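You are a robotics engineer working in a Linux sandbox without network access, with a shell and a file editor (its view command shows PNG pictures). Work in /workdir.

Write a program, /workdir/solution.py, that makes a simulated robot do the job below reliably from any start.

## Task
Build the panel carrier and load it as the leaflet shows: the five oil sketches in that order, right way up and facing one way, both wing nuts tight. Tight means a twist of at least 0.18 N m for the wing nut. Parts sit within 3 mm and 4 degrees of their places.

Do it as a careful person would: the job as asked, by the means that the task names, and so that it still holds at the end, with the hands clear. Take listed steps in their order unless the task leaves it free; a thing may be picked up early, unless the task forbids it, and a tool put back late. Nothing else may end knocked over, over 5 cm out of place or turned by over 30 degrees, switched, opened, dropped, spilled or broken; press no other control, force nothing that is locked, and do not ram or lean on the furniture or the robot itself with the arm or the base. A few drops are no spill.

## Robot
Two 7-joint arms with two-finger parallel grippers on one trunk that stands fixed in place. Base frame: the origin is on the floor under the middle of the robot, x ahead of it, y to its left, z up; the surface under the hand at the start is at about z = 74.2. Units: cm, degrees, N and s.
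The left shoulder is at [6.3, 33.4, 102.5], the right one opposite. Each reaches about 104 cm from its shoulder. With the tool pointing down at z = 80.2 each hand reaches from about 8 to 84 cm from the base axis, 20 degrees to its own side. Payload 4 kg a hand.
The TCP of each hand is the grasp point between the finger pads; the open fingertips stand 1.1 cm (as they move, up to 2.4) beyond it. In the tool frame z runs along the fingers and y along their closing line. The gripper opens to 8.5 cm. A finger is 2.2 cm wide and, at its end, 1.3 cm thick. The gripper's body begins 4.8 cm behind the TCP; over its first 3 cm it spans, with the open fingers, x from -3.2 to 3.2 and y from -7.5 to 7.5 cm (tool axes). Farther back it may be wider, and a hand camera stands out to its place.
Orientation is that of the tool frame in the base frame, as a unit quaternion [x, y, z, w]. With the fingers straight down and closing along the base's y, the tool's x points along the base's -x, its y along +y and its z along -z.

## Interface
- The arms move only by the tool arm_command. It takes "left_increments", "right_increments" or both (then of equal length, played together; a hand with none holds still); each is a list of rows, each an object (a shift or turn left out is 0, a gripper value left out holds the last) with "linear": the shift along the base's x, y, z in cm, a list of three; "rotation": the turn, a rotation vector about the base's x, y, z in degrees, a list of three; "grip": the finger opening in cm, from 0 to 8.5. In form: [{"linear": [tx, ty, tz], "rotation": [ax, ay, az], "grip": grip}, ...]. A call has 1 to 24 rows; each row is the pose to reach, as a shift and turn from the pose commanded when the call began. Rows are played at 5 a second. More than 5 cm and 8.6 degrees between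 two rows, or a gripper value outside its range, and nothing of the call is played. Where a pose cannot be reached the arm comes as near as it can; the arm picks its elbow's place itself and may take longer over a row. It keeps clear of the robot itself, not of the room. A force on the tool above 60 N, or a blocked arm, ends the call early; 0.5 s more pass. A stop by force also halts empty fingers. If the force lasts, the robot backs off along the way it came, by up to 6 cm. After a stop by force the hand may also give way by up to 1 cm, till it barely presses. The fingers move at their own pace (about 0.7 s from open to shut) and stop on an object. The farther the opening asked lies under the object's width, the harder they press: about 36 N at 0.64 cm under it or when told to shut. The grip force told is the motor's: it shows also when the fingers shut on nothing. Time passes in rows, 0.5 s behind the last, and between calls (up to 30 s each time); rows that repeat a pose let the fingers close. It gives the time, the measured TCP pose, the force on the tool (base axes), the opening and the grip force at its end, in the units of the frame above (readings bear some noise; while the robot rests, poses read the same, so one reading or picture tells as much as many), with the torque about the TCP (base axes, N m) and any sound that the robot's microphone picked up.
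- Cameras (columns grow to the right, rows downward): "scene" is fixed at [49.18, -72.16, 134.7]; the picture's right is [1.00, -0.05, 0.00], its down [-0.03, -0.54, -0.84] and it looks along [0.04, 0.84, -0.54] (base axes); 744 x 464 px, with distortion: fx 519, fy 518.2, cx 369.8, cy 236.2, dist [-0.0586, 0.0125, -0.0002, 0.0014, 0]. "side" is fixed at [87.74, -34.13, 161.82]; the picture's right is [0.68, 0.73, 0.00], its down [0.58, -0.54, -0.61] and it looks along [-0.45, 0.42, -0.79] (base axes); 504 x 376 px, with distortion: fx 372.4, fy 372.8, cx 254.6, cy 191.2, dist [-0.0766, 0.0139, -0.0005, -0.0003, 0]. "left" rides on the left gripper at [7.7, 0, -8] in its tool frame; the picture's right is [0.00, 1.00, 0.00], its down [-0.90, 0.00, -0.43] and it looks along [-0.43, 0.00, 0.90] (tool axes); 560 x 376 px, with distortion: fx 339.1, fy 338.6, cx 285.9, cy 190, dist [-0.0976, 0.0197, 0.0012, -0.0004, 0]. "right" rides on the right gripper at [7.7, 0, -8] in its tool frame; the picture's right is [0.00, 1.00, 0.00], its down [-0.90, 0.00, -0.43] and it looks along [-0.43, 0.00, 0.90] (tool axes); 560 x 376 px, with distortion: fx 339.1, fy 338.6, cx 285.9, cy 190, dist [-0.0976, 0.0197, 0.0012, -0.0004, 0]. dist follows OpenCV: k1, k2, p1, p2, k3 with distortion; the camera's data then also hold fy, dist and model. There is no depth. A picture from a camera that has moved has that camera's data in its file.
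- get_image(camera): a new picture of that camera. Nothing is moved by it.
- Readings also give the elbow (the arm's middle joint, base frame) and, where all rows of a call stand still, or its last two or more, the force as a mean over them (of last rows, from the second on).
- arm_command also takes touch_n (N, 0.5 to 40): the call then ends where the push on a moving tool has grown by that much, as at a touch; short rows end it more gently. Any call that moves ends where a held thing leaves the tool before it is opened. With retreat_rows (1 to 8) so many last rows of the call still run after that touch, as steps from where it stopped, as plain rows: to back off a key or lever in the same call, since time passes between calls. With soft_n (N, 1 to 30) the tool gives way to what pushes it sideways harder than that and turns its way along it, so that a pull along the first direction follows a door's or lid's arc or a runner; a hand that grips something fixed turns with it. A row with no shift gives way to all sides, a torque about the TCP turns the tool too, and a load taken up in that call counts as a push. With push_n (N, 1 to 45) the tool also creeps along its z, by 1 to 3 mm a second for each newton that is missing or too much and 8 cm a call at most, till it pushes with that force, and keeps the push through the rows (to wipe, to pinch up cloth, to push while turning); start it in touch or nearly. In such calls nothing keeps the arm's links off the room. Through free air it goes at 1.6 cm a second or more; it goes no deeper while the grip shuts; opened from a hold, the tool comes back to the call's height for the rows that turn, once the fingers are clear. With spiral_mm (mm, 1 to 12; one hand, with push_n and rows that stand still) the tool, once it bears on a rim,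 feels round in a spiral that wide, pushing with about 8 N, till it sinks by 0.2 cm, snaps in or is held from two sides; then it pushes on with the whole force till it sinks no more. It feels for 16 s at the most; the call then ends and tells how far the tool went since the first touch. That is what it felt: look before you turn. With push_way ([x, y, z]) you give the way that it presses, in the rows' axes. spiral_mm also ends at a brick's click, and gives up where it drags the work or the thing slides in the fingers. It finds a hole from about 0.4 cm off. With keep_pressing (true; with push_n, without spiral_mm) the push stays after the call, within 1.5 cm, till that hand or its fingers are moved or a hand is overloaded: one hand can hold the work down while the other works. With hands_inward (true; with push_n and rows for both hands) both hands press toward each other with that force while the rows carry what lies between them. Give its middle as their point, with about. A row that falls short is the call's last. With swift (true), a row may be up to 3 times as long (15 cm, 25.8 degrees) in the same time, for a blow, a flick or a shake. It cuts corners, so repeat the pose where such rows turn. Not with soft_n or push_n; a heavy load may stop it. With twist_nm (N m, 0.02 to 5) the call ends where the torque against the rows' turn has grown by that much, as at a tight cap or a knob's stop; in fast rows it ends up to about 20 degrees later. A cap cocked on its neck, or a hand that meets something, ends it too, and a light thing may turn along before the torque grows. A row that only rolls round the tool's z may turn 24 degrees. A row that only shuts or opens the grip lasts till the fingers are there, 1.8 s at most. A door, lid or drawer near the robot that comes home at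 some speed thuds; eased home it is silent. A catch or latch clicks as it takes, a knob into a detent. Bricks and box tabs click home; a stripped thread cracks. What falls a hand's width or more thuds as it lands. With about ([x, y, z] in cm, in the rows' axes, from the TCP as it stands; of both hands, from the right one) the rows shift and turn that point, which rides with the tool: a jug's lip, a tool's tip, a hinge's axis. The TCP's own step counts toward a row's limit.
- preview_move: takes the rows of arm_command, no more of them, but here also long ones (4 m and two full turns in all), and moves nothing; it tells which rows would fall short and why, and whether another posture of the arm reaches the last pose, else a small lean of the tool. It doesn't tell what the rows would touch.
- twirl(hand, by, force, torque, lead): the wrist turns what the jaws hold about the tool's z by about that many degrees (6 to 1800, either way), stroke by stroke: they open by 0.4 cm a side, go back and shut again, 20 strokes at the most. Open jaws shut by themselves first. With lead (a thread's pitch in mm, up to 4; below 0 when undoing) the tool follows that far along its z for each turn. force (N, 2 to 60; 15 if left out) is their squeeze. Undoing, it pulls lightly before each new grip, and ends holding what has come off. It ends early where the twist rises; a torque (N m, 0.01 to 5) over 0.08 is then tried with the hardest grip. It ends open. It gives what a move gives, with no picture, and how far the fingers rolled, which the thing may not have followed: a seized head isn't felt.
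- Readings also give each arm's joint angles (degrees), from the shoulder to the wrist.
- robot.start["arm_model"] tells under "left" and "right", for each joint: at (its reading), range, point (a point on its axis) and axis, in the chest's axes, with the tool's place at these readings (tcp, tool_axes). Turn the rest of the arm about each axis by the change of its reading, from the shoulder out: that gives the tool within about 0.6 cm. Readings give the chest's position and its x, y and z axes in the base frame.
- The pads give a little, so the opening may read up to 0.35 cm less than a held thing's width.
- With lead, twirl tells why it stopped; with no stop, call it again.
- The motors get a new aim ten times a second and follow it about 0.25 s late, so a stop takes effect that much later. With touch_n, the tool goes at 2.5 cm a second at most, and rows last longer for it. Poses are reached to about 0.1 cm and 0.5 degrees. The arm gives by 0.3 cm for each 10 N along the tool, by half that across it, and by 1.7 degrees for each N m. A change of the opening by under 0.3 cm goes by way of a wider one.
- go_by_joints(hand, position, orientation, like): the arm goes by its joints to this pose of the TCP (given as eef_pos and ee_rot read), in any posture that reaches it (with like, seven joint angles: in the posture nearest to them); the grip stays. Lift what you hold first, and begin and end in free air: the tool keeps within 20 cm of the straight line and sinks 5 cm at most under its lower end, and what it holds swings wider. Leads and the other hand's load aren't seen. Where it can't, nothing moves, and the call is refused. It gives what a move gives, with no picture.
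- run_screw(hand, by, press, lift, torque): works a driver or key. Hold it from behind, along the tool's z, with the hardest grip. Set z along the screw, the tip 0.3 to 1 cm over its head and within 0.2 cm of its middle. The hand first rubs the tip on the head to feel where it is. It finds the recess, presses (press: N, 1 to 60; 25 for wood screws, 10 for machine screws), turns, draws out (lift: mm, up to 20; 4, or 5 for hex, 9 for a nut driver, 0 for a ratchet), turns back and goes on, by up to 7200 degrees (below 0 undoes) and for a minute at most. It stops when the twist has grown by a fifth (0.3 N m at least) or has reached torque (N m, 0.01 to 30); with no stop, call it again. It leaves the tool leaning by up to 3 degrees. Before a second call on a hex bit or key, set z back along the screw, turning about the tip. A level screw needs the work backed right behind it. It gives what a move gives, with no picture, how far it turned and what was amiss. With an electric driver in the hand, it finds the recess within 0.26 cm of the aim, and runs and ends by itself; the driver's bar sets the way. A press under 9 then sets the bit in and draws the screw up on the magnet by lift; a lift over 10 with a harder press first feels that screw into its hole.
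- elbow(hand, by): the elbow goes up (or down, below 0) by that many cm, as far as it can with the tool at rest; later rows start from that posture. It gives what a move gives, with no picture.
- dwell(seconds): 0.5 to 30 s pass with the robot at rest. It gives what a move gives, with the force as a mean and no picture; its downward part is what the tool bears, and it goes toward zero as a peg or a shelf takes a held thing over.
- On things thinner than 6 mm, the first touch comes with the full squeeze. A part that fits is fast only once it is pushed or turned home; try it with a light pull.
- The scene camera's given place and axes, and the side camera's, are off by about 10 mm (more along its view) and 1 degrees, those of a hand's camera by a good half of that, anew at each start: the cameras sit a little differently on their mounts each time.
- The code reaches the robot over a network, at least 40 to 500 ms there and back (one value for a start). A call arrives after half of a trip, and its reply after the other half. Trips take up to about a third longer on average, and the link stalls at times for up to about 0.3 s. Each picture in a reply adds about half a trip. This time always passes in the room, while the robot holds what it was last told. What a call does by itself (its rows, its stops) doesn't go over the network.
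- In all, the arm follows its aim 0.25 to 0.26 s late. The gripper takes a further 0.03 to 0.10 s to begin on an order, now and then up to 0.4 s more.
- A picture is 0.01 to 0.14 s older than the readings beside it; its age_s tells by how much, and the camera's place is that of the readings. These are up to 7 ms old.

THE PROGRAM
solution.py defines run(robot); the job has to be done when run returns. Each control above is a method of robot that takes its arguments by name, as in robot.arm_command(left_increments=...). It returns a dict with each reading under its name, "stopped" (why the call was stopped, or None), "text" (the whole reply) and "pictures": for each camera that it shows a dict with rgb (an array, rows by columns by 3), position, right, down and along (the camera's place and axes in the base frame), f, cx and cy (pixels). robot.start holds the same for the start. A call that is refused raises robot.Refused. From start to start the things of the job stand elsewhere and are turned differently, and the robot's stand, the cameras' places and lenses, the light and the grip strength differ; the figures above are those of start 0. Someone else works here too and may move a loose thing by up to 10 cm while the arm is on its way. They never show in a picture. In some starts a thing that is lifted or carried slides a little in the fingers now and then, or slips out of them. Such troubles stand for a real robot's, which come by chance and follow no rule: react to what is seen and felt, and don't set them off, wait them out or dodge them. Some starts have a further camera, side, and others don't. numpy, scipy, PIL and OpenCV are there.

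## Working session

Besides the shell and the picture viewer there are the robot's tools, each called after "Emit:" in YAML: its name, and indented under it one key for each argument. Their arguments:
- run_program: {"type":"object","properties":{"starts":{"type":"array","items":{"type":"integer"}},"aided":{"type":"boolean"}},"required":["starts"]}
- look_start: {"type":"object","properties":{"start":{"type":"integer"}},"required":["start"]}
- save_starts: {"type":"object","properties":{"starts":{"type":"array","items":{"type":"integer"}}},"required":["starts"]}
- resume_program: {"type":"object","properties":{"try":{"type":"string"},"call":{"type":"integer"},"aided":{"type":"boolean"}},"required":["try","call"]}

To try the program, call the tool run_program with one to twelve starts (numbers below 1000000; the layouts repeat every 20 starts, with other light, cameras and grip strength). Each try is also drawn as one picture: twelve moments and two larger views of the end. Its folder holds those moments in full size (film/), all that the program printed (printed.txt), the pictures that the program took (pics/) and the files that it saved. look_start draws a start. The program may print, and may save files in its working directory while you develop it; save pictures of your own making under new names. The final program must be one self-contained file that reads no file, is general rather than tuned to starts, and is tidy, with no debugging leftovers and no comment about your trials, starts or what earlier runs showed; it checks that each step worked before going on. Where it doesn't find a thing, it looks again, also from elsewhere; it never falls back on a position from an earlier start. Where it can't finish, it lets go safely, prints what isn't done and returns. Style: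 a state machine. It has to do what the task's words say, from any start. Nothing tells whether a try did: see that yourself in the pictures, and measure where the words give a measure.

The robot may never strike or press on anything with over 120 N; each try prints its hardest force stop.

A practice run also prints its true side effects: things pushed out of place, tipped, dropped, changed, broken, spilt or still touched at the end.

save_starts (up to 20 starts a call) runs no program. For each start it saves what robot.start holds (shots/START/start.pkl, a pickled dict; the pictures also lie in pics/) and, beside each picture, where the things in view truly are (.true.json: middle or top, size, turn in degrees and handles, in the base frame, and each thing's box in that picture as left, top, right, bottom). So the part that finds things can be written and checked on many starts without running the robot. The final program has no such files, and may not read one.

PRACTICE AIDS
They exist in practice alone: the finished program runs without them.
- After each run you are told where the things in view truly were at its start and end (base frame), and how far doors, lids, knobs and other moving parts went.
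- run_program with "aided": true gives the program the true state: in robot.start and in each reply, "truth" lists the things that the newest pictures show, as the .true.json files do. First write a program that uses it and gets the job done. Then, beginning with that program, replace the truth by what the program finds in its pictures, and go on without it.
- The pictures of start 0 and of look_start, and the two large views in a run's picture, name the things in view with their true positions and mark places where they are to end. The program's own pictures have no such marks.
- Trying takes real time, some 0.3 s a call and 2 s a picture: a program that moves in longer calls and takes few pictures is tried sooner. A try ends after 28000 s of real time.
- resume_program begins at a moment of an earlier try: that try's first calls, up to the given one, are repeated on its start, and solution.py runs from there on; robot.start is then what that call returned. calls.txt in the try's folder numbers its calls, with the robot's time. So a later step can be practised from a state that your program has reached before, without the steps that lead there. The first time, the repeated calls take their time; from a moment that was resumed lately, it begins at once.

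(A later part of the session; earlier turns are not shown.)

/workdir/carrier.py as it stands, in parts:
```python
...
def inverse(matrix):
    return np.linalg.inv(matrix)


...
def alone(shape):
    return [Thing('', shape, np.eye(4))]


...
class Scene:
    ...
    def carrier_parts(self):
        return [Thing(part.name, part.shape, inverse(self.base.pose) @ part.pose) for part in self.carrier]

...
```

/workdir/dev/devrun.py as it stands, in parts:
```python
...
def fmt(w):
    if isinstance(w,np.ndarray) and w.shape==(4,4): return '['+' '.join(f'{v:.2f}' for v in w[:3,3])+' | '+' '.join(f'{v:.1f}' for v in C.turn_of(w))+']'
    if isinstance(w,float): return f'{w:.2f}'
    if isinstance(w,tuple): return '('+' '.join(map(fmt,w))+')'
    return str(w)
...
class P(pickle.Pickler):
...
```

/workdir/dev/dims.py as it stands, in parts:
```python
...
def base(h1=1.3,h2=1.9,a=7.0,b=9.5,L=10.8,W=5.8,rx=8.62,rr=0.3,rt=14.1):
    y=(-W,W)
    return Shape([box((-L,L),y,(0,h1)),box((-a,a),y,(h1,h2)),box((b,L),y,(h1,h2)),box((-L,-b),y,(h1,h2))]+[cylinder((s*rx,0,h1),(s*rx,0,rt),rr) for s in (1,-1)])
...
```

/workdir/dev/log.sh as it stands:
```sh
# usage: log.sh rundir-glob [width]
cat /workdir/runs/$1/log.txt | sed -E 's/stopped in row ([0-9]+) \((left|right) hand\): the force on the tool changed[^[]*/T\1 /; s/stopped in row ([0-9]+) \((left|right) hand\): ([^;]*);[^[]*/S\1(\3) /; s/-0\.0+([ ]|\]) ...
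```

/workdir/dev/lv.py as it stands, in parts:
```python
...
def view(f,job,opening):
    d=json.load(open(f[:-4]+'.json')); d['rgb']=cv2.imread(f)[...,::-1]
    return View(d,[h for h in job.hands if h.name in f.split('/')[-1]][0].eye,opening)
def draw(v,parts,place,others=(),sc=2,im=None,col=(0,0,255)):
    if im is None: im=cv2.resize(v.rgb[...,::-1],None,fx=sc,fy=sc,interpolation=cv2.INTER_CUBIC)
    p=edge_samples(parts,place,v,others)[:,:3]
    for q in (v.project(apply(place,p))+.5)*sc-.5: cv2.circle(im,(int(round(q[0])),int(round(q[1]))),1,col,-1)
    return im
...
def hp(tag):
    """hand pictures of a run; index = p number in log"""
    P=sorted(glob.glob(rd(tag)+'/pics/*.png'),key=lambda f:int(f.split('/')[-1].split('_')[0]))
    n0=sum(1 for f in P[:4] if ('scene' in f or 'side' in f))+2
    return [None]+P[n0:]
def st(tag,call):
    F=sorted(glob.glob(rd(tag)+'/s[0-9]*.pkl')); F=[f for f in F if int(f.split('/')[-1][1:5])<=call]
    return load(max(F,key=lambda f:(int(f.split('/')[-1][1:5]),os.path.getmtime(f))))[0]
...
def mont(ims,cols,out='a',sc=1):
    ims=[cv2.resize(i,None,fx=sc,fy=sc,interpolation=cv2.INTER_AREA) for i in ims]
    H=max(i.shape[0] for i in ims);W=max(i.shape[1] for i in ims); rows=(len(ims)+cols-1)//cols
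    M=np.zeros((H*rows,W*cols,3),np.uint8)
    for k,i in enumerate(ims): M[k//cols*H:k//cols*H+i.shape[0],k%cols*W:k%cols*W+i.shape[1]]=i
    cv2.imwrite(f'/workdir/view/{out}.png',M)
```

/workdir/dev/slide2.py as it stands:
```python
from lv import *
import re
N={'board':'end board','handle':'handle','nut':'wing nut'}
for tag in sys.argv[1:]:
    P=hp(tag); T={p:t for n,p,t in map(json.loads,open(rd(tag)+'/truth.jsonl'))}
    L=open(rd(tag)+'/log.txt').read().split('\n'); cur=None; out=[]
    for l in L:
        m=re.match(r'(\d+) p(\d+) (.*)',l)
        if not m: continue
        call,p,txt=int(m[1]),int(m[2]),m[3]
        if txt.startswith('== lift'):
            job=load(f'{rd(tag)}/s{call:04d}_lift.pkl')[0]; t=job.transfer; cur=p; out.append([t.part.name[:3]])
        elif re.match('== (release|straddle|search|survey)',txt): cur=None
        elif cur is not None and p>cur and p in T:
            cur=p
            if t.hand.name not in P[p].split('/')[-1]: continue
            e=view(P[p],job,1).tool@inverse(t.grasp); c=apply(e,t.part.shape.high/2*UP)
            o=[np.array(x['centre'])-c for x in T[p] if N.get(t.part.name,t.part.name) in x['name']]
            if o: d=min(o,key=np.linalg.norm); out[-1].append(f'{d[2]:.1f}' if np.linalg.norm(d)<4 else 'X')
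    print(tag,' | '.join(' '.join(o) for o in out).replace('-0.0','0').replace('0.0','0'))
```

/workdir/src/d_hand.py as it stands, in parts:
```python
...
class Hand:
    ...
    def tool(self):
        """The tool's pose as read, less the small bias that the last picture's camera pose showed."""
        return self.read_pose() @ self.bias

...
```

Emit:
run_program:
  starts: [2,5,6,7,8,20,22,23,24,25,26,27]
  aided: true

```text
start 2: the program ran to its end; ended at 471 s after 214 calls; force stops 0; side effects: none; picture: runs/028_start2/film.png
truly, at the start (base frame, cm): carrier base middle [39.4, -10.4, 81.3], turned -3.0 degrees; grooved end board middle [30.7, 4.6, 79.6], turned 117.0 degrees; grooved end board middle [31.0, 15.9, 79.6], turned -86.0 degrees; purple oil sketch middle [37.7, -32.6, 79.8], turned -74.0 degrees; blue oil sketch middle [48.5, -29.4, 79.8], turned -74.0 degrees; green oil sketch middle [32.4, -34.1, 79.8], turned -74.0 degrees; yellow oil sketch middle [53.9, -27.8, 79.8], turned -74.0 degrees; red oil sketch middle [43.1, -31.0, 79.8], turned -74.0 degrees; carrying handle middle [48.4, 27.2, 76.7], turned 52.0 degrees; wing nut middle [54.4, 12.1, 75.3], turned -4.0 degrees; wing nut middle [58.6, 2.1, 75.3], turned -65.0 degrees; slotted drying stand middle [43.1, -31.0, 75.4], turned -74.0 degrees; leaflet middle [73.6, 6.0, 87.5], turned -88.0 degrees
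truly, at the end (base frame, cm): carrier base middle [39.8, -10.5, 81.3], turned -2.0 degrees; grooved end board middle [31.7, -10.1, 81.0], turned 178.0 degrees; grooved end board middle [48.0, -10.7, 81.0], turned -2.0 degrees; purple oil sketch middle [40.0, -6.4, 81.0], turned -2.0 degrees; blue oil sketch middle [39.8, -8.4, 81.0], turned -2.0 degrees; green oil sketch middle [32.5, -35.1, 79.8], turned -74.0 degrees; yellow oil sketch middle [53.7, -27.8, 79.8], turned -74.0 degrees; red oil sketch middle [43.0, -31.0, 79.8], turned -74.0 degrees; carrying handle middle [48.4, 27.2, 76.7], turned 52.0 degrees; wing nut middle [54.4, 12.1, 75.3], turned -4.0 degrees; wing nut middle [58.6, 2.1, 75.3], turned -65.0 degrees; slotted drying stand middle [43.0, -31.0, 75.4], turned -74.0 degrees
seat: the green has moved in the fingers
carry: the green has moved in the fingers
carry: the green has moved in the fingers
carry: the green has moved in the fingers
carry: the green has moved in the fingers
carry: the green has moved in the fingers
carry: the green has moved in the fingers
carry: the green has moved in the fingers
carry: the green has moved in the fingers
Not done: handle not fitted, red not fitted, yellow not fitted, green not fitted, nut not fitted, nut not fitted
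finish: a move was stopped: fell short

start 5: the program ran to its end; ended at 392 s after 217 calls; force stops 0; side effects: none; picture: runs/028_start5/film.png
truly, at the start (base frame, cm): carrier base middle [37.1, 2.2, 81.3], turned -61.0 degrees; grooved end board middle [31.2, 25.3, 79.6], turned 89.0 degrees; grooved end board middle [46.2, 23.9, 79.6], turned -97.0 degrees; purple oil sketch middle [47.6, -22.6, 79.8], turned -91.0 degrees; blue oil sketch middle [58.8, -22.8, 79.8], turned -91.0 degrees; green oil sketch middle [42.0, -22.5, 79.8], turned -91.0 degrees; yellow oil sketch middle [64.4, -23.0, 79.8], turned -91.0 degrees; red oil sketch middle [53.2, -22.7, 79.8], turned -91.0 degrees; carrying handle middle [61.1, 22.7, 76.7], turned -89.0 degrees; wing nut middle [56.1, 4.5, 75.3], turned 153.0 degrees; wing nut middle [56.2, -0.4, 75.3], turned 154.0 degrees; leaflet middle [75.6, 14.0, 87.5], turned -90.0 degrees; slotted drying stand middle [53.2, -22.7, 75.4], turned -91.0 degrees
truly, at the end (base frame, cm): carrier base middle [37.0, 2.3, 81.3], turned -61.0 degrees; grooved end board middle [33.0, 9.5, 81.0], turned 119.0 degrees; grooved end board middle [41.0, -4.8, 81.0], turned -61.0 degrees; purple oil sketch middle [44.8, -30.2, 80.1], turned -90.0 degrees; blue oil sketch middle [58.8, -22.8, 79.8], turned -91.0 degrees; green oil sketch middle [41.9, -22.5, 79.8], turned -91.0 degrees; yellow oil sketch middle [64.4, -23.0, 79.8], turned -91.0 degrees; red oil sketch middle [53.2, -22.7, 79.8], turned -91.0 degrees; carrying handle middle [61.1, 22.7, 76.7], turned -89.0 degrees; wing nut middle [56.1, 4.5, 75.3], turned 153.0 degrees; wing nut middle [56.2, -0.4, 75.3], turned 154.0 degrees
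seat: the purple did not go home
seat: the purple did not go home
seat: the purple did not go home
seat: the purple did not go home
carry: the purple has moved in the fingers
carry: the purple has moved in the fingers
carry: the purple has moved in the fingers
carry: the purple has moved in the fingers
carry: the purple has moved in the fingers
Not done: handle not fitted, red not fitted, yellow not fitted, green not fitted, blue not fitted, purple not fitted, nut not fitted, nut not fitted

start 6: the program ran to its end; ended at 752 s after 387 calls; force stops 0; side effects: none; picture: runs/028_start6/film.png
truly, at the start (base frame, cm): carrier base middle [32.6, -14.5, 81.3], turned -96.0 degrees; grooved end board middle [33.8, 11.5, 79.6], turned 92.0 degrees; grooved end board middle [38.2, 22.1, 79.6], turned -84.0 degrees; purple oil sketch middle [34.9, -39.5, 79.8], turned -70.0 degrees; blue oil sketch middle [45.5, -35.8, 79.8], turned -70.0 degrees; green oil sketch middle [29.7, -41.4, 79.8], turned -70.0 degrees; yellow oil sketch middle [50.7, -33.9, 79.8], turned -70.0 degrees; red oil sketch middle [40.2, -37.6, 79.8], turned -70.0 degrees; carrying handle middle [60.3, 4.1, 76.7], turned -96.0 degrees; wing nut middle [48.3, -10.2, 75.3], turned 124.0 degrees; wing nut middle [53.3, -20.0, 75.3], turned -76.0 degrees; slotted drying stand middle [40.2, -37.6, 75.4], turned -70.0 degrees; leaflet middle [76.0, -7.2, 87.5], turned -92.0 degrees
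truly, at the end (base frame, cm): carrier base middle [32.6, -14.4, 81.3], turned -96.0 degrees; grooved end board middle [33.3, -6.2, 81.0], turned 84.0 degrees; grooved end board middle [31.8, -22.6, 81.0], turned -96.0 degrees; purple oil sketch middle [28.5, -13.9, 81.0], turned 85.0 degrees; blue oil sketch middle [30.6, -14.2, 81.0], turned 85.0 degrees; green oil sketch middle [29.4, -41.9, 81.6], turned -70.0 degrees; yellow oil sketch middle [50.8, -33.9, 79.8], turned -70.0 degrees; red oil sketch middle [40.2, -37.6, 79.8], turned -70.0 degrees; carrying handle middle [60.3, 4.1, 76.7], turned -96.0 degrees; wing nut middle [48.3, -10.2, 75.3], turned 124.0 degrees; wing nut middle [53.3, -20.0, 75.3], turned -76.0 degrees; slotted drying stand middle [40.2, -37.6, 75.4], turned -70.0 degrees
lift: the board is caught
seat: the green did not go home
seat: the green did not go home
seat: the green did not go home
seat: the green did not go home
seat: the green did not go home
seat: the green did not go home
seat: the green did not go home
carry: the green has moved in the fingers
seat: the green did not go home
Not done: handle not fitted, red not fitted, yellow not fitted, green not fitted, nut not fitted, nut not fitted

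start 7: the program ran to its end; ended at 1349 s after 616 calls; force stops 0; side effects: none; picture: runs/028_start7/film.png
truly, at the start (base frame, cm): carrier base middle [43.2, -3.6, 81.3], turned 48.0 degrees; grooved end board middle [43.7, 17.6, 79.6], turned 52.0 degrees; grooved end board middle [35.7, 32.2, 79.6], turned -76.0 degrees; purple oil sketch middle [38.8, -31.9, 79.8], turned -77.0 degrees; blue oil sketch middle [49.7, -29.3, 79.8], turned -77.0 degrees; green oil sketch middle [33.3, -33.2, 79.8], turned -77.0 degrees; yellow oil sketch middle [55.1, -28.0, 79.8], turned -77.0 degrees; red oil sketch middle [44.2, -30.6, 79.8], turned -77.0 degrees; carrying handle middle [55.1, 27.8, 76.7], turned -88.0 degrees; wing nut middle [61.2, 11.7, 75.3], turned 67.0 degrees; wing nut middle [63.6, 4.1, 75.3], turned -116.0 degrees; slotted drying stand middle [44.2, -30.6, 75.4], turned -77.0 degrees; leaflet middle [81.0, -2.7, 87.5], turned -80.0 degrees
truly, at the end (base frame, cm): carrier base middle [43.2, -3.5, 81.3], turned 48.0 degrees; grooved end board middle [48.5, 2.7, 80.9], turned 49.0 degrees; grooved end board middle [37.7, -9.6, 81.0], turned -131.0 degrees; purple oil sketch middle [40.2, -0.8, 81.0], turned 48.0 degrees; blue oil sketch middle [41.6, -2.1, 81.0], turned 48.0 degrees; green oil sketch middle [43.2, -3.4, 81.0], turned 48.0 degrees; yellow oil sketch middle [44.6, -4.7, 81.0], turned 48.0 degrees; red oil sketch middle [46.2, -6.0, 81.0], turned 48.0 degrees; carrying handle middle [43.1, -3.4, 88.9], turned -131.0 degrees; wing nut middle [48.9, 2.9, 88.7], turned 37.0 degrees; wing nut middle [64.4, 9.8, 75.3], turned 85.0 degrees; slotted drying stand middle [44.3, -30.6, 75.4], turned -77.0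 degrees
insert: the blue went in with one end only
insert: the green went in with one end only
insert: the green went in with one end only
insert: the red went in with one end only
carry: the nut left the fingers
pick: the nut is not where it was
pick: the nut is not where it was
pick: the nut is not where it was
pick: the nut is not where it was
pick: the nut is not where it was
pick: the nut is not where it was
pick: the nut is not where it was
pick: the nut is not where it was
Not done: nut not fitted

start 8: the program ran to its end; ended at 356 s after 157 calls; force stops 0; side effects: none; picture: runs/028_start8/film.png
truly, at the start (base frame, cm): carrier base middle [48.1, -9.5, 81.3], turned -87.0 degrees; grooved end board middle [44.4, 10.6, 79.6], turned 88.0 degrees; grooved end board middle [44.8, 26.5, 79.6], turned -71.0 degrees; purple oil sketch middle [46.9, -31.7, 79.8], turned -78.0 degrees; blue oil sketch middle [57.8, -29.3, 79.8], turned -78.0 degrees; green oil sketch middle [41.4, -32.9, 79.8], turned -78.0 degrees; yellow oil sketch middle [63.3, -28.2, 79.8], turned -78.0 degrees; red oil sketch middle [52.4, -30.5, 79.8], turned -78.0 degrees; carrying handle middle [58.6, 8.4, 76.7], turned 89.0 degrees; wing nut middle [63.7, -0.1, 75.3], turned -137.0 degrees; wing nut middle [61.2, -11.0, 75.3], turned 117.0 degrees; slotted drying stand middle [52.4, -30.5, 75.4], turned -78.0 degrees
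truly, at the end (base frame, cm): carrier base middle [48.1, -9.4, 81.3], turned -87.0 degrees; grooved end board middle [48.6, -17.6, 81.0], turned -87.0 degrees; grooved end board middle [44.7, 14.9, 75.4], turned -10.0 degrees; purple oil sketch middle [46.9, -31.7, 79.8], turned -78.0 degrees; blue oil sketch middle [57.8, -29.3, 79.8], turned -78.0 degrees; green oil sketch middle [41.4, -32.9, 79.8], turned -78.0 degrees; yellow oil sketch middle [63.3, -28.2, 79.8], turned -78.0 degrees; red oil sketch middle [52.4, -30.5, 79.8], turned -78.0 degrees; carrying handle middle [58.6, 8.4, 76.7], turned 89.0 degrees; wing nut middle [63.7, -0.1, 75.3], turned -137.0 degrees; wing nut middle [61.2, -11.0, 75.3], turned 117.0 degrees
lift: the board is caught
carry: the board left the fingers
carry: the board left the fingers
survey: not found: board
dev stop

start 20: the program ran to its end; ended at 494 s after 213 calls; force stops 0; side effects: none; picture: runs/028_start20/film.png
truly, at the start (base frame, cm): carrier base middle [47.1, 19.1, 81.3], turned -2.0 degrees; grooved end board middle [40.9, 31.1, 79.6], turned 117.0 degrees; grooved end board middle [46.9, 40.6, 79.6], turned -90.0 degrees; purple oil sketch middle [46.9, -23.4, 79.8], turned -62.0 degrees; blue oil sketch middle [56.8, -18.1, 79.8], turned -62.0 degrees; green oil sketch middle [42.0, -26.1, 79.8], turned -62.0 degrees; yellow oil sketch middle [61.7, -15.5, 79.8], turned -62.0 degrees; red oil sketch middle [51.8, -20.8, 79.8], turned -62.0 degrees; carrying handle middle [63.5, 30.5, 76.7], turned -95.0 degrees; wing nut middle [62.7, 5.6, 75.3], turned -112.0 degrees; wing nut middle [55.5, 2.6, 75.3], turned 57.0 degrees; slotted drying stand middle [51.8, -20.8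, 75.4], turned -62.0 degrees
truly, at the end (base frame, cm): carrier base middle [47.2, 19.1, 81.3], turned -2.0 degrees; grooved end board middle [55.4, 18.9, 81.0], turned -3.0 degrees; grooved end board middle [39.0, 19.5, 81.0], turned 177.0 degrees; purple oil sketch middle [47.4, 23.1, 81.0], turned -2.0 degrees; blue oil sketch middle [56.5, -17.6, 79.8], turned -62.0 degrees; green oil sketch middle [42.0, -26.1, 79.8], turned -62.0 degrees; yellow oil sketch middle [61.7, -15.5, 79.8], turned -62.0 degrees; red oil sketch middle [51.8, -20.8, 79.8], turned -62.0 degrees; carrying handle middle [63.5, 30.5, 76.7], turned -95.0 degrees; wing nut middle [62.7, 5.6, 75.3], turned -112.0 degrees; wing nut middle [55.5, 2.6, 75.3], turned 57.0 degrees
seat: the blue did not go home
seat: the blue did not go home
carry: a move was stopped: fell short
carry: a move was stopped: fell short
carry: a move was stopped: fell short
carry: a move was stopped: fell short
carry: a move was stopped: fell short
carry: a move was stopped: fell short
carry: a move was stopped: fell short
Not done: handle not fitted, red not fitted, yellow not fitted, green not fitted, blue not fitted, nut not fitted, nut not fitted

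start 22: the program ran to its end; ended at 346 s after 163 calls; force stops 0; side effects: none; picture: runs/028_start22/film.png
truly, at the start (base frame, cm): carrier base middle [39.4, -10.4, 81.3], turned -3.0 degrees; grooved end board middle [30.7, 4.6, 79.6], turned 117.0 degrees; grooved end board middle [31.0, 15.9, 79.6], turned -86.0 degrees; purple oil sketch middle [37.7, -32.6, 79.8], turned -74.0 degrees; blue oil sketch middle [48.5, -29.4, 79.8], turned -74.0 degrees; green oil sketch middle [32.4, -34.1, 79.8], turned -74.0 degrees; yellow oil sketch middle [53.9, -27.8, 79.8], turned -74.0 degrees; red oil sketch middle [43.1, -31.0, 79.8], turned -74.0 degrees; carrying handle middle [48.4, 27.2, 76.7], turned 52.0 degrees; wing nut middle [54.4, 12.1, 75.3], turned -4.0 degrees; wing nut middle [58.6, 2.1, 75.3], turned -65.0 degrees; slotted drying stand middle [43.1, -31.0, 75.4], turned -74.0 degrees; leaflet middle [73.6, 6.0, 87.5], turned -88.0 degrees
truly, at the end (base frame, cm): carrier base middle [39.3, -10.5, 81.3], turned -2.0 degrees; grooved end board middle [31.2, -10.2, 81.0], turned 178.0 degrees; grooved end board middle [47.5, -10.9, 81.0], turned -2.0 degrees; purple oil sketch middle [38.0, -33.5, 79.8], turned -74.0 degrees; blue oil sketch middle [48.5, -29.4, 79.8], turned -74.0 degrees; green oil sketch middle [32.4, -34.1, 79.8], turned -74.0 degrees; yellow oil sketch middle [53.9, -27.8, 79.8], turned -74.0 degrees; red oil sketch middle [43.1, -31.0, 79.8], turned -74.0 degrees; carrying handle middle [48.4, 27.2, 76.7], turned 52.0 degrees; wing nut middle [54.4, 12.1, 75.3], turned -4.0 degrees; wing nut middle [58.6, 2.1, 75.3], turned -65.0 degrees; slotted drying stand middle [43.1, -31.0, 75.4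], turned -74.0 degrees
seat: the purple has moved in the fingers
carry: the purple has moved in the fingers
carry: the purple has moved in the fingers
carry: the purple has moved in the fingers
carry: the purple has moved in the fingers
carry: the purple has moved in the fingers
carry: the purple has moved in the fingers
carry: the purple has moved in the fingers
carry: the purple has moved in the fingers
Not done: handle not fitted, red not fitted, yellow not fitted, green not fitted, blue not fitted, purple not fitted, nut not fitted, nut not fitted

start 23: the program ran to its end; ended at 553 s after 305 calls; force stops 0; side effects: none; picture: runs/028_start23/film.png
truly, at the start (base frame, cm): carrier base middle [41.2, -0.4, 81.3], turned 135.0 degrees; grooved end board middle [49.5, 19.0, 79.6], turned 82.0 degrees; grooved end board middle [35.7, 23.3, 79.6], turned -102.0 degrees; purple oil sketch middle [41.4, -38.2, 79.8], turned -60.0 degrees; blue oil sketch middle [51.1, -32.6, 79.8], turned -60.0 degrees; green oil sketch middle [36.6, -41.0, 79.8], turned -60.0 degrees; yellow oil sketch middle [55.9, -29.8, 79.8], turned -60.0 degrees; red oil sketch middle [46.2, -35.4, 79.8], turned -60.0 degrees; carrying handle middle [48.9, 33.9, 76.7], turned -5.0 degrees; wing nut middle [59.2, -6.9, 75.3], turned 158.0 degrees; wing nut middle [51.1, -14.9, 75.3], turned 176.0 degrees; slotted drying stand middle [46.2, -35.4, 75.4], turned -60.0 degrees; leaflet middle [80.3, 3.0, 87.5], turned -79.0 degrees
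truly, at the end (base frame, cm): carrier base middle [41.3, -0.4, 81.3], turned 135.0 degrees; grooved end board middle [35.5, 5.5, 81.0], turned 136.0 degrees; grooved end board middle [47.1, -6.2, 81.0], turned -45.0 degrees; purple oil sketch middle [45.3, 2.1, 88.0], turned -47.0 degrees; blue oil sketch middle [51.8, -33.9, 79.8], turned -60.0 degrees; green oil sketch middle [36.6, -41.0, 79.8], turned -60.0 degrees; yellow oil sketch middle [55.9, -29.8, 79.8], turned -60.0 degrees; red oil sketch middle [46.2, -35.4, 79.8], turned -60.0 degrees; carrying handle middle [48.9, 33.9, 76.7], turned -5.0 degrees; wing nut middle [59.2, -6.9, 75.3], turned 158.0 degrees; wing nut middle [51.1, -14.9, 75.3], turned 176.0 degrees; slotted drying stand middle [46.2, -35.4, 75.4], turned -60.0 degrees
seat: the purple did not go home
seat: the purple did not go home
seat: the purple did not go home
seat: the purple did not go home
seat: the blue did not go home
seat: the blue did not go home
carry: the blue has moved in the fingers
carry: the blue has moved in the fingers
carry: the blue has moved in the fingers
carry: the blue has moved in the fingers
carry: the blue has moved in the fingers
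carry: the blue has moved in the fingers
carry: the blue has moved in the fingers
Not done: handle not fitted, red not fitted, yellow not fitted, green not fitted, blue not fitted, nut not fitted, nut not fitted

start 24: the program ran to its end; ended at 1236 s after 690 calls; force stops 0; side effects: none; picture: runs/028_start24/film.png
truly, at the start (base frame, cm): carrier base middle [45.1, 3.9, 81.3], turned 180.0 degrees; grooved end board middle [46.4, 22.8, 79.6], turned 63.0 degrees; grooved end board middle [49.6, 38.5, 79.6], turned -69.0 degrees; purple oil sketch middle [46.0, -26.0, 79.8], turned -94.0 degrees; blue oil sketch middle [57.2, -26.7, 79.8], turned -94.0 degrees; green oil sketch middle [40.4, -25.6, 79.8], turned -94.0 degrees; yellow oil sketch middle [62.8, -27.1, 79.8], turned -94.0 degrees; red oil sketch middle [51.6, -26.4, 79.8], turned -94.0 degrees; carrying handle middle [64.0, 31.9, 76.7], turned -91.0 degrees; wing nut middle [58.2, 16.5, 75.3], turned -58.0 degrees; wing nut middle [61.2, -9.7, 75.3], turned -42.0 degrees; slotted drying stand middle [51.6, -26.4, 75.4], turned -94.0 degrees
truly, at the end (base frame, cm): carrier base middle [45.7, 3.7, 81.3], turned 180.0 degrees; grooved end board middle [53.9, 3.6, 80.9], turned 0.0 degrees; grooved end board middle [37.5, 3.7, 80.9], turned 180.0 degrees; purple oil sketch middle [45.8, -0.3, 81.0], turned 180.0 degrees; blue oil sketch middle [45.7, 1.6, 81.0], turned 180.0 degrees; green oil sketch middle [45.8, 3.7, 81.0], turned 180.0 degrees; yellow oil sketch middle [45.7, 5.6, 81.0], turned 180.0 degrees; red oil sketch middle [45.8, 7.6, 81.0], turned 180.0 degrees; carrying handle middle [45.7, 3.7, 88.9], turned 0.0 degrees; wing nut middle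 [54.3, 3.7, 88.7], turned 32.0 degrees; wing nut middle [37.1, 3.7, 88.7], turned 114.0 degrees
insert: the purple went in with one end only
insert: the purple went in with one end only
insert: the blue went in with one end only
insert: the yellow went in with one end only
insert: the handle went in with one end only
insert: the handle went in with one end only
insert: the handle went in with one end only
insert: the handle went in with one end only
The carrier is built and loaded, and both nuts are tight.

start 25: the program ran to its end; ended at 561 s after 247 calls; force stops 0; side effects: none; picture: runs/028_start25/film.png
truly, at the start (base frame, cm): carrier base middle [37.1, 2.1, 81.3], turned -61.0 degrees; grooved end board middle [31.3, 25.3, 79.6], turned 89.0 degrees; grooved end board middle [46.2, 23.9, 79.6], turned -97.0 degrees; purple oil sketch middle [47.6, -22.6, 79.8], turned -91.0 degrees; blue oil sketch middle [58.8, -22.9, 79.8], turned -91.0 degrees; green oil sketch middle [42.0, -22.5, 79.8], turned -91.0 degrees; yellow oil sketch middle [64.4, -23.0, 79.8], turned -91.0 degrees; red oil sketch middle [53.2, -22.8, 79.8], turned -91.0 degrees; carrying handle middle [61.1, 22.6, 76.7], turned -89.0 degrees; wing nut middle [56.1, 4.5, 75.3], turned 153.0 degrees; wing nut middle [56.2, -0.4, 75.3], turned 154.0 degrees; slotted drying stand middle [53.2, -22.8, 75.4], turned -91.0 degrees; leaflet middle [75.6, 14.0, 87.5], turned -91.0 degrees
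truly, at the end (base frame, cm): carrier base middle [36.9, 2.7, 81.3], turned -61.0 degrees; grooved end board middle [33.0, 9.9, 81.0], turned 120.0 degrees; grooved end board middle [40.9, -4.4, 81.0], turned -61.0 degrees; purple oil sketch middle [40.4, 4.8, 81.0], turned -61.0 degrees; blue oil sketch middle [58.8, -23.8, 79.8], turned -91.0 degrees; green oil sketch middle [42.0, -22.5, 79.8], turned -91.0 degrees; yellow oil sketch middle [64.4, -23.0, 79.8], turned -91.0 degrees; red oil sketch middle [53.2, -22.8, 79.8], turned -91.0 degrees; carrying handle middle [61.1, 22.6, 76.7], turned -89.0 degrees; wing nut middle [56.1, 4.5, 75.3], turned 153.0 degrees; wing nut middle [56.2, -0.4, 75.3], turned 154.0 degrees
seat: the blue did not go home
seat: the blue did not go home
seat: the blue did not go home
carry: the blue has moved in the fingers
carry: the blue has moved in the fingers
carry: the blue has moved in the fingers
carry: the blue has moved in the fingers
seat: the blue did not go home
carry: the blue has moved in the fingers
Not done: handle not fitted, red not fitted, yellow not fitted, green not fitted, blue not fitted, nut not fitted, nut not fitted

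start 26: the program ran to its end; ended at 736 s after 411 calls; force stops 0; side effects: none; picture: runs/028_start26/film.png
truly, at the start (base frame, cm): carrier base middle [32.6, -14.5, 81.3], turned -96.0 degrees; grooved end board middle [33.8, 11.5, 79.6], turned 92.0 degrees; grooved end board middle [38.2, 22.1, 79.6], turned -84.0 degrees; purple oil sketch middle [34.9, -39.5, 79.8], turned -70.0 degrees; blue oil sketch middle [45.5, -35.8, 79.8], turned -70.0 degrees; green oil sketch middle [29.7, -41.4, 79.8], turned -70.0 degrees; yellow oil sketch middle [50.7, -33.9, 79.8], turned -70.0 degrees; red oil sketch middle [40.2, -37.6, 79.8], turned -70.0 degrees; carrying handle middle [60.3, 4.1, 76.7], turned -96.0 degrees; wing nut middle [48.3, -10.2, 75.3], turned 124.0 degrees; wing nut middle [53.3, -20.0, 75.3], turned -76.0 degrees; slotted drying stand middle [40.2, -37.6, 75.4], turned -70.0 degrees; leaflet middle [76.0, -7.2, 87.5], turned -92.0 degrees
truly, at the end (base frame, cm): carrier base middle [32.6, -13.9, 81.3], turned -97.0 degrees; grooved end board middle [33.5, -5.8, 81.0], turned 83.0 degrees; grooved end board middle [31.7, -22.0, 81.0], turned -97.0 degrees; purple oil sketch middle [28.6, -13.5, 81.0], turned 83.0 degrees; blue oil sketch middle [30.6, -13.7, 81.0], turned 83.0 degrees; green oil sketch middle [29.5, -40.8, 79.8], turned -70.0 degrees; yellow oil sketch middle [50.7, -33.9, 79.8], turned -70.0 degrees; red oil sketch middle [40.2, -37.6, 79.8], turned -70.0 degrees; carrying handle middle [60.3, 4.1, 76.7], turned -96.0 degrees; wing nut middle [48.3, -10.2, 75.3], turned 124.0 degrees; wing nut middle [53.3, -20.0, 75.3], turned -76.0 degrees; slotted drying stand middle [40.2, -37.6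, 75.4], turned -70.0 degrees
insert: the purple went in with one end only
insert: the purple went in with one end only
insert: the purple went in with one end only
insert: the purple went in with one end only
seat: the green did not go home
seat: the green did not go home
seat: the green has moved in the fingers
seat: the green did not go home
seat: the green did not go home
seat: the green did not go home
seat: the green has moved in the fingers
carry: the green has moved in the fingers
carry: the green has moved in the fingers
Not done: handle not fitted, red not fitted, yellow not fitted, green not fitted, nut not fitted, nut not fitted

start 27: the program ran to its end; ended at 381 s after 173 calls; force stops 0; side effects: none; picture: runs/028_start27/film.png
truly, at the start (base frame, cm): carrier base middle [43.2, -3.6, 81.3], turned 48.0 degrees; grooved end board middle [43.7, 17.6, 79.6], turned 52.0 degrees; grooved end board middle [35.7, 32.2, 79.6], turned -76.0 degrees; purple oil sketch middle [38.8, -31.9, 79.8], turned -77.0 degrees; blue oil sketch middle [49.7, -29.3, 79.8], turned -77.0 degrees; green oil sketch middle [33.3, -33.2, 79.8], turned -77.0 degrees; yellow oil sketch middle [55.1, -28.0, 79.8], turned -77.0 degrees; red oil sketch middle [44.2, -30.6, 79.8], turned -77.0 degrees; carrying handle middle [55.1, 27.8, 76.7], turned -88.0 degrees; wing nut middle [61.2, 11.7, 75.3], turned 67.0 degrees; wing nut middle [63.6, 4.1, 75.3], turned -116.0 degrees; slotted drying stand middle [44.2, -30.6, 75.4], turned -77.0 degrees; leaflet middle [81.0, -2.7, 87.5], turned -80.0 degrees
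truly, at the end (base frame, cm): carrier base middle [43.2, -3.7, 81.3], turned 48.0 degrees; grooved end board middle [48.8, 2.4, 81.0], turned 48.0 degrees; grooved end board middle [37.7, -9.7, 81.0], turned -132.0 degrees; purple oil sketch middle [38.7, -31.6, 79.8], turned -77.0 degrees; blue oil sketch middle [49.7, -29.3, 79.8], turned -77.0 degrees; green oil sketch middle [33.3, -33.2, 79.8], turned -77.0 degrees; yellow oil sketch middle [55.1, -28.0, 79.8], turned -77.0 degrees; red oil sketch middle [44.2, -30.6, 79.8], turned -77.0 degrees; carrying handle middle [55.1, 27.8, 76.7], turned -88.0 degrees; wing nut middle [61.2, 11.7, 75.3], turned 67.0 degrees; wing nut middle [63.6, 4.1, 75.3], turned -116.0 degrees; slotted drying stand middle [44.2, -30.6, 75.4], turned -77.0 degrees
seat: the purple has moved in the fingers
seat: the purple has moved in the fingers
carry: the purple has moved in the fingers
carry: the purple has moved in the fingers
carry: the purple has moved in the fingers
carry: the purple has moved in the fingers
seat: the purple has moved in the fingers
carry: the purple has moved in the fingers
carry: the purple has moved in the fingers
Not done: handle not fitted, red not fitted, yellow not fitted, green not fitted, blue not fitted, purple not fitted, nut not fitted, nut not fitted
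```

```bash
cd /workdir; sh dev/log.sh 028_start27 170 | sed -n '/transfer purple/,$p' | head -42; cd dev; python slide2.py 028_start27
```

```text
85 p32 transfer purple right [38.64 -31.83 74.77 | 0 0.0 -76.5] [0.00 4.00 1.70 | 0 0.0 0] [0.07 0 9.07 | -179.8 0 7.9] 0.39
85 p32 == pick t=192 real=438
89 p33 loose purple [0.03 0.04 0 | 0 0.0 -0.1] 0.86 0.88
89 p33 facing 0.70
92 p34 loose purple [-0.01 -0.03 0 | 0 0.0 0] 0.61 0.24
92 p34 loose purple [0.02 0.02 0 | 0 0.0 0] 0.77 0.83
95 p34 gripped 0.39 36.60 [0.03 -0.04 0.04 | -0.3 0.2 0]
96 p35 held [0.01 -0.07 0 | 0 0 0] 0.56 0.41
96 p35 == lift t=212 real=459
97 p35 lifted None [ 0.2  0.3 -1. ] 36.70
97 p35 == carry t=216 real=465
101 p37 side [0.02 0.07 0.07 | 0 0 0] 0.84
101 p37 slide [-0.11 -0.20 -1.53 | 0 0.3 0] 0.32 0.08 [0.19, 0.22, 0.24, 0.32, 0.19, 0.17, 0.19, 0.19]
101 p37 slide [-0.11 -0.20 -1.53 | 0 0.3 0] 0.32 0.08 [0.19, 0.22, 0.24, 0.32, 0.19, 0.17, 0.19, 0.19, 0.15]
101 p37 carrier [-0.02 -0.04 -0.02 | 0 0 0.3] 0.95 0.93
104 p39 side [0.08 0.13 0.11 | 0 0 0] 0.80
104 p39 slide [-0.18 -0.07 -0.47 | 0 1.0 0] 0.27 0.22 [0.24, 0.26, 0.27, 0.27, 0.23]
104 p39 slide [0.02 -0.07 -0.58 | 0 -0.4 0] 0.30 0.23 [0.24, 0.26, 0.27, 0.27, 0.23, 0.19, 0.28, 0.23, 0.3]
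104 p39 carrier [0.02 -0.03 0.02 | 0 0 -0.1] 0.93 0.85
104 p39 == insert t=234 real=512
106 p39 probe False [-0.18 -0.06 -0.61 -0.09 -0.11  1.05]
108 p39 probe False [ 0.11  0.01 -1.12  0.11 -0.11 -1.14]
108 p39 == seat t=250 real=530
109 p39 lower T3 [0.16 -0.05 8.78 | 0 -0.2 0.5] [ 0.7 -0.1  0. ] [ 0.04 -0.09 -0.02]
111 p41 side [0.07 0.18 0.10 | 0 0 0] 0.77
111 p41 slide [-0.16 -0.01 -0.01 | 0 0.9 0] 0.24 0.05 [0.24, 0.27, 0.26]
111 p41 slide [0.19 -0.01 -0.18 | 0 -1.2 0.1] 0.24 0.63 [0.24, 0.27, 0.26, 0.24, 0.24, 0.24, 0.21, 0.23, 0.19]
111 p41 SETBACK seat the purple has moved in the fingers
111 p41 == recover t=251 real=539
113 p41 == carry t=258 real=549
116 p43 side [0.04 0.15 0.08 | 0 0 0] 0.81
116 p43 slide [-0.06 -0.02 -0.09 | 0 0.4 0] 0.32 0.16 [0.32, 0.24, 0.29]
116 p43 slide [-0.06 -0.02 -0.09 | 0 0.4 0] 0.32 0.16 [0.32, 0.24, 0.29, 0.25, 0.24, 0.24, 0.22, 0.22, 0.22]
116 p43 carrier [-0.02 0.04 -0.02 | 0 0 0.1] 0.95 0.95
119 p45 side [0.07 0.10 0.10 | 0 0 0] 0.81
119 p45 slide [-0.14 0 -0.06 | 0 0.7 -0.1] 0.25 0.13 [0.25, 0.26, 0.27]
119 p45 slide [0.25 0.03 0.04 | 0 -1.5 0.1] 0.26 0.36 [0.25, 0.26, 0.27, 0.26, 0.25, 0.31, 0.2, 0.25, 0.23]
119 p45 carrier [0.01 -0.01 0.01 | 0 0 0] 0.94 0.93
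119 p45 == insert t=267 real=578
121 p45 probe False [-0.2  -0.04 -0.78 -0.11 -0.05  0.92]
123 p45 probe False [ 0.16 -0.06 -1.14  0.16 -0.04 -1.19]
123 p45 == seat t=280 real=592
028_start27 boa | boa | pur
```

```bash
cd /workdir/dev; cat > t5.py <<'E'
from lv import *
tag=sys.argv[1]; call=int(sys.argv[2]); idx=list(map(int,sys.argv[3:]))
job=st(tag,call); P=hp(tag); t=job.transfer; part=t.part; sc=job.scene
ims=[]
for i in idx:
    v=view(P[i],job,0.4); w=view(P[i+1],job,8.5); place=v.tool@inverse(t.grasp)
    print(P[i],P[i+1],fmt(place))
    ims.append(draw(v,alone(part.shape),place,sc=2))
    im=draw(w,alone(part.shape),place,sc=2); ims.append(draw(w,sc.carrier_parts(),sc.base.pose,sc=2,im=im,col=(255,0,0)))
mont(ims,2,sc=0.8)
E
python t5.py 028_start27 97 36 38
```

```text
/workdir/runs/028_start27/pics/122_right.png /workdir/runs/028_start27/pics/123_left.png [39.74 -7.15 92.11 | 0.0 -0.3 47.3]
/workdir/runs/028_start27/pics/126_right.png /workdir/runs/028_start27/pics/127_left.png [38.71 -2.21 90.02 | 0.5 -0.3 47.8]
```

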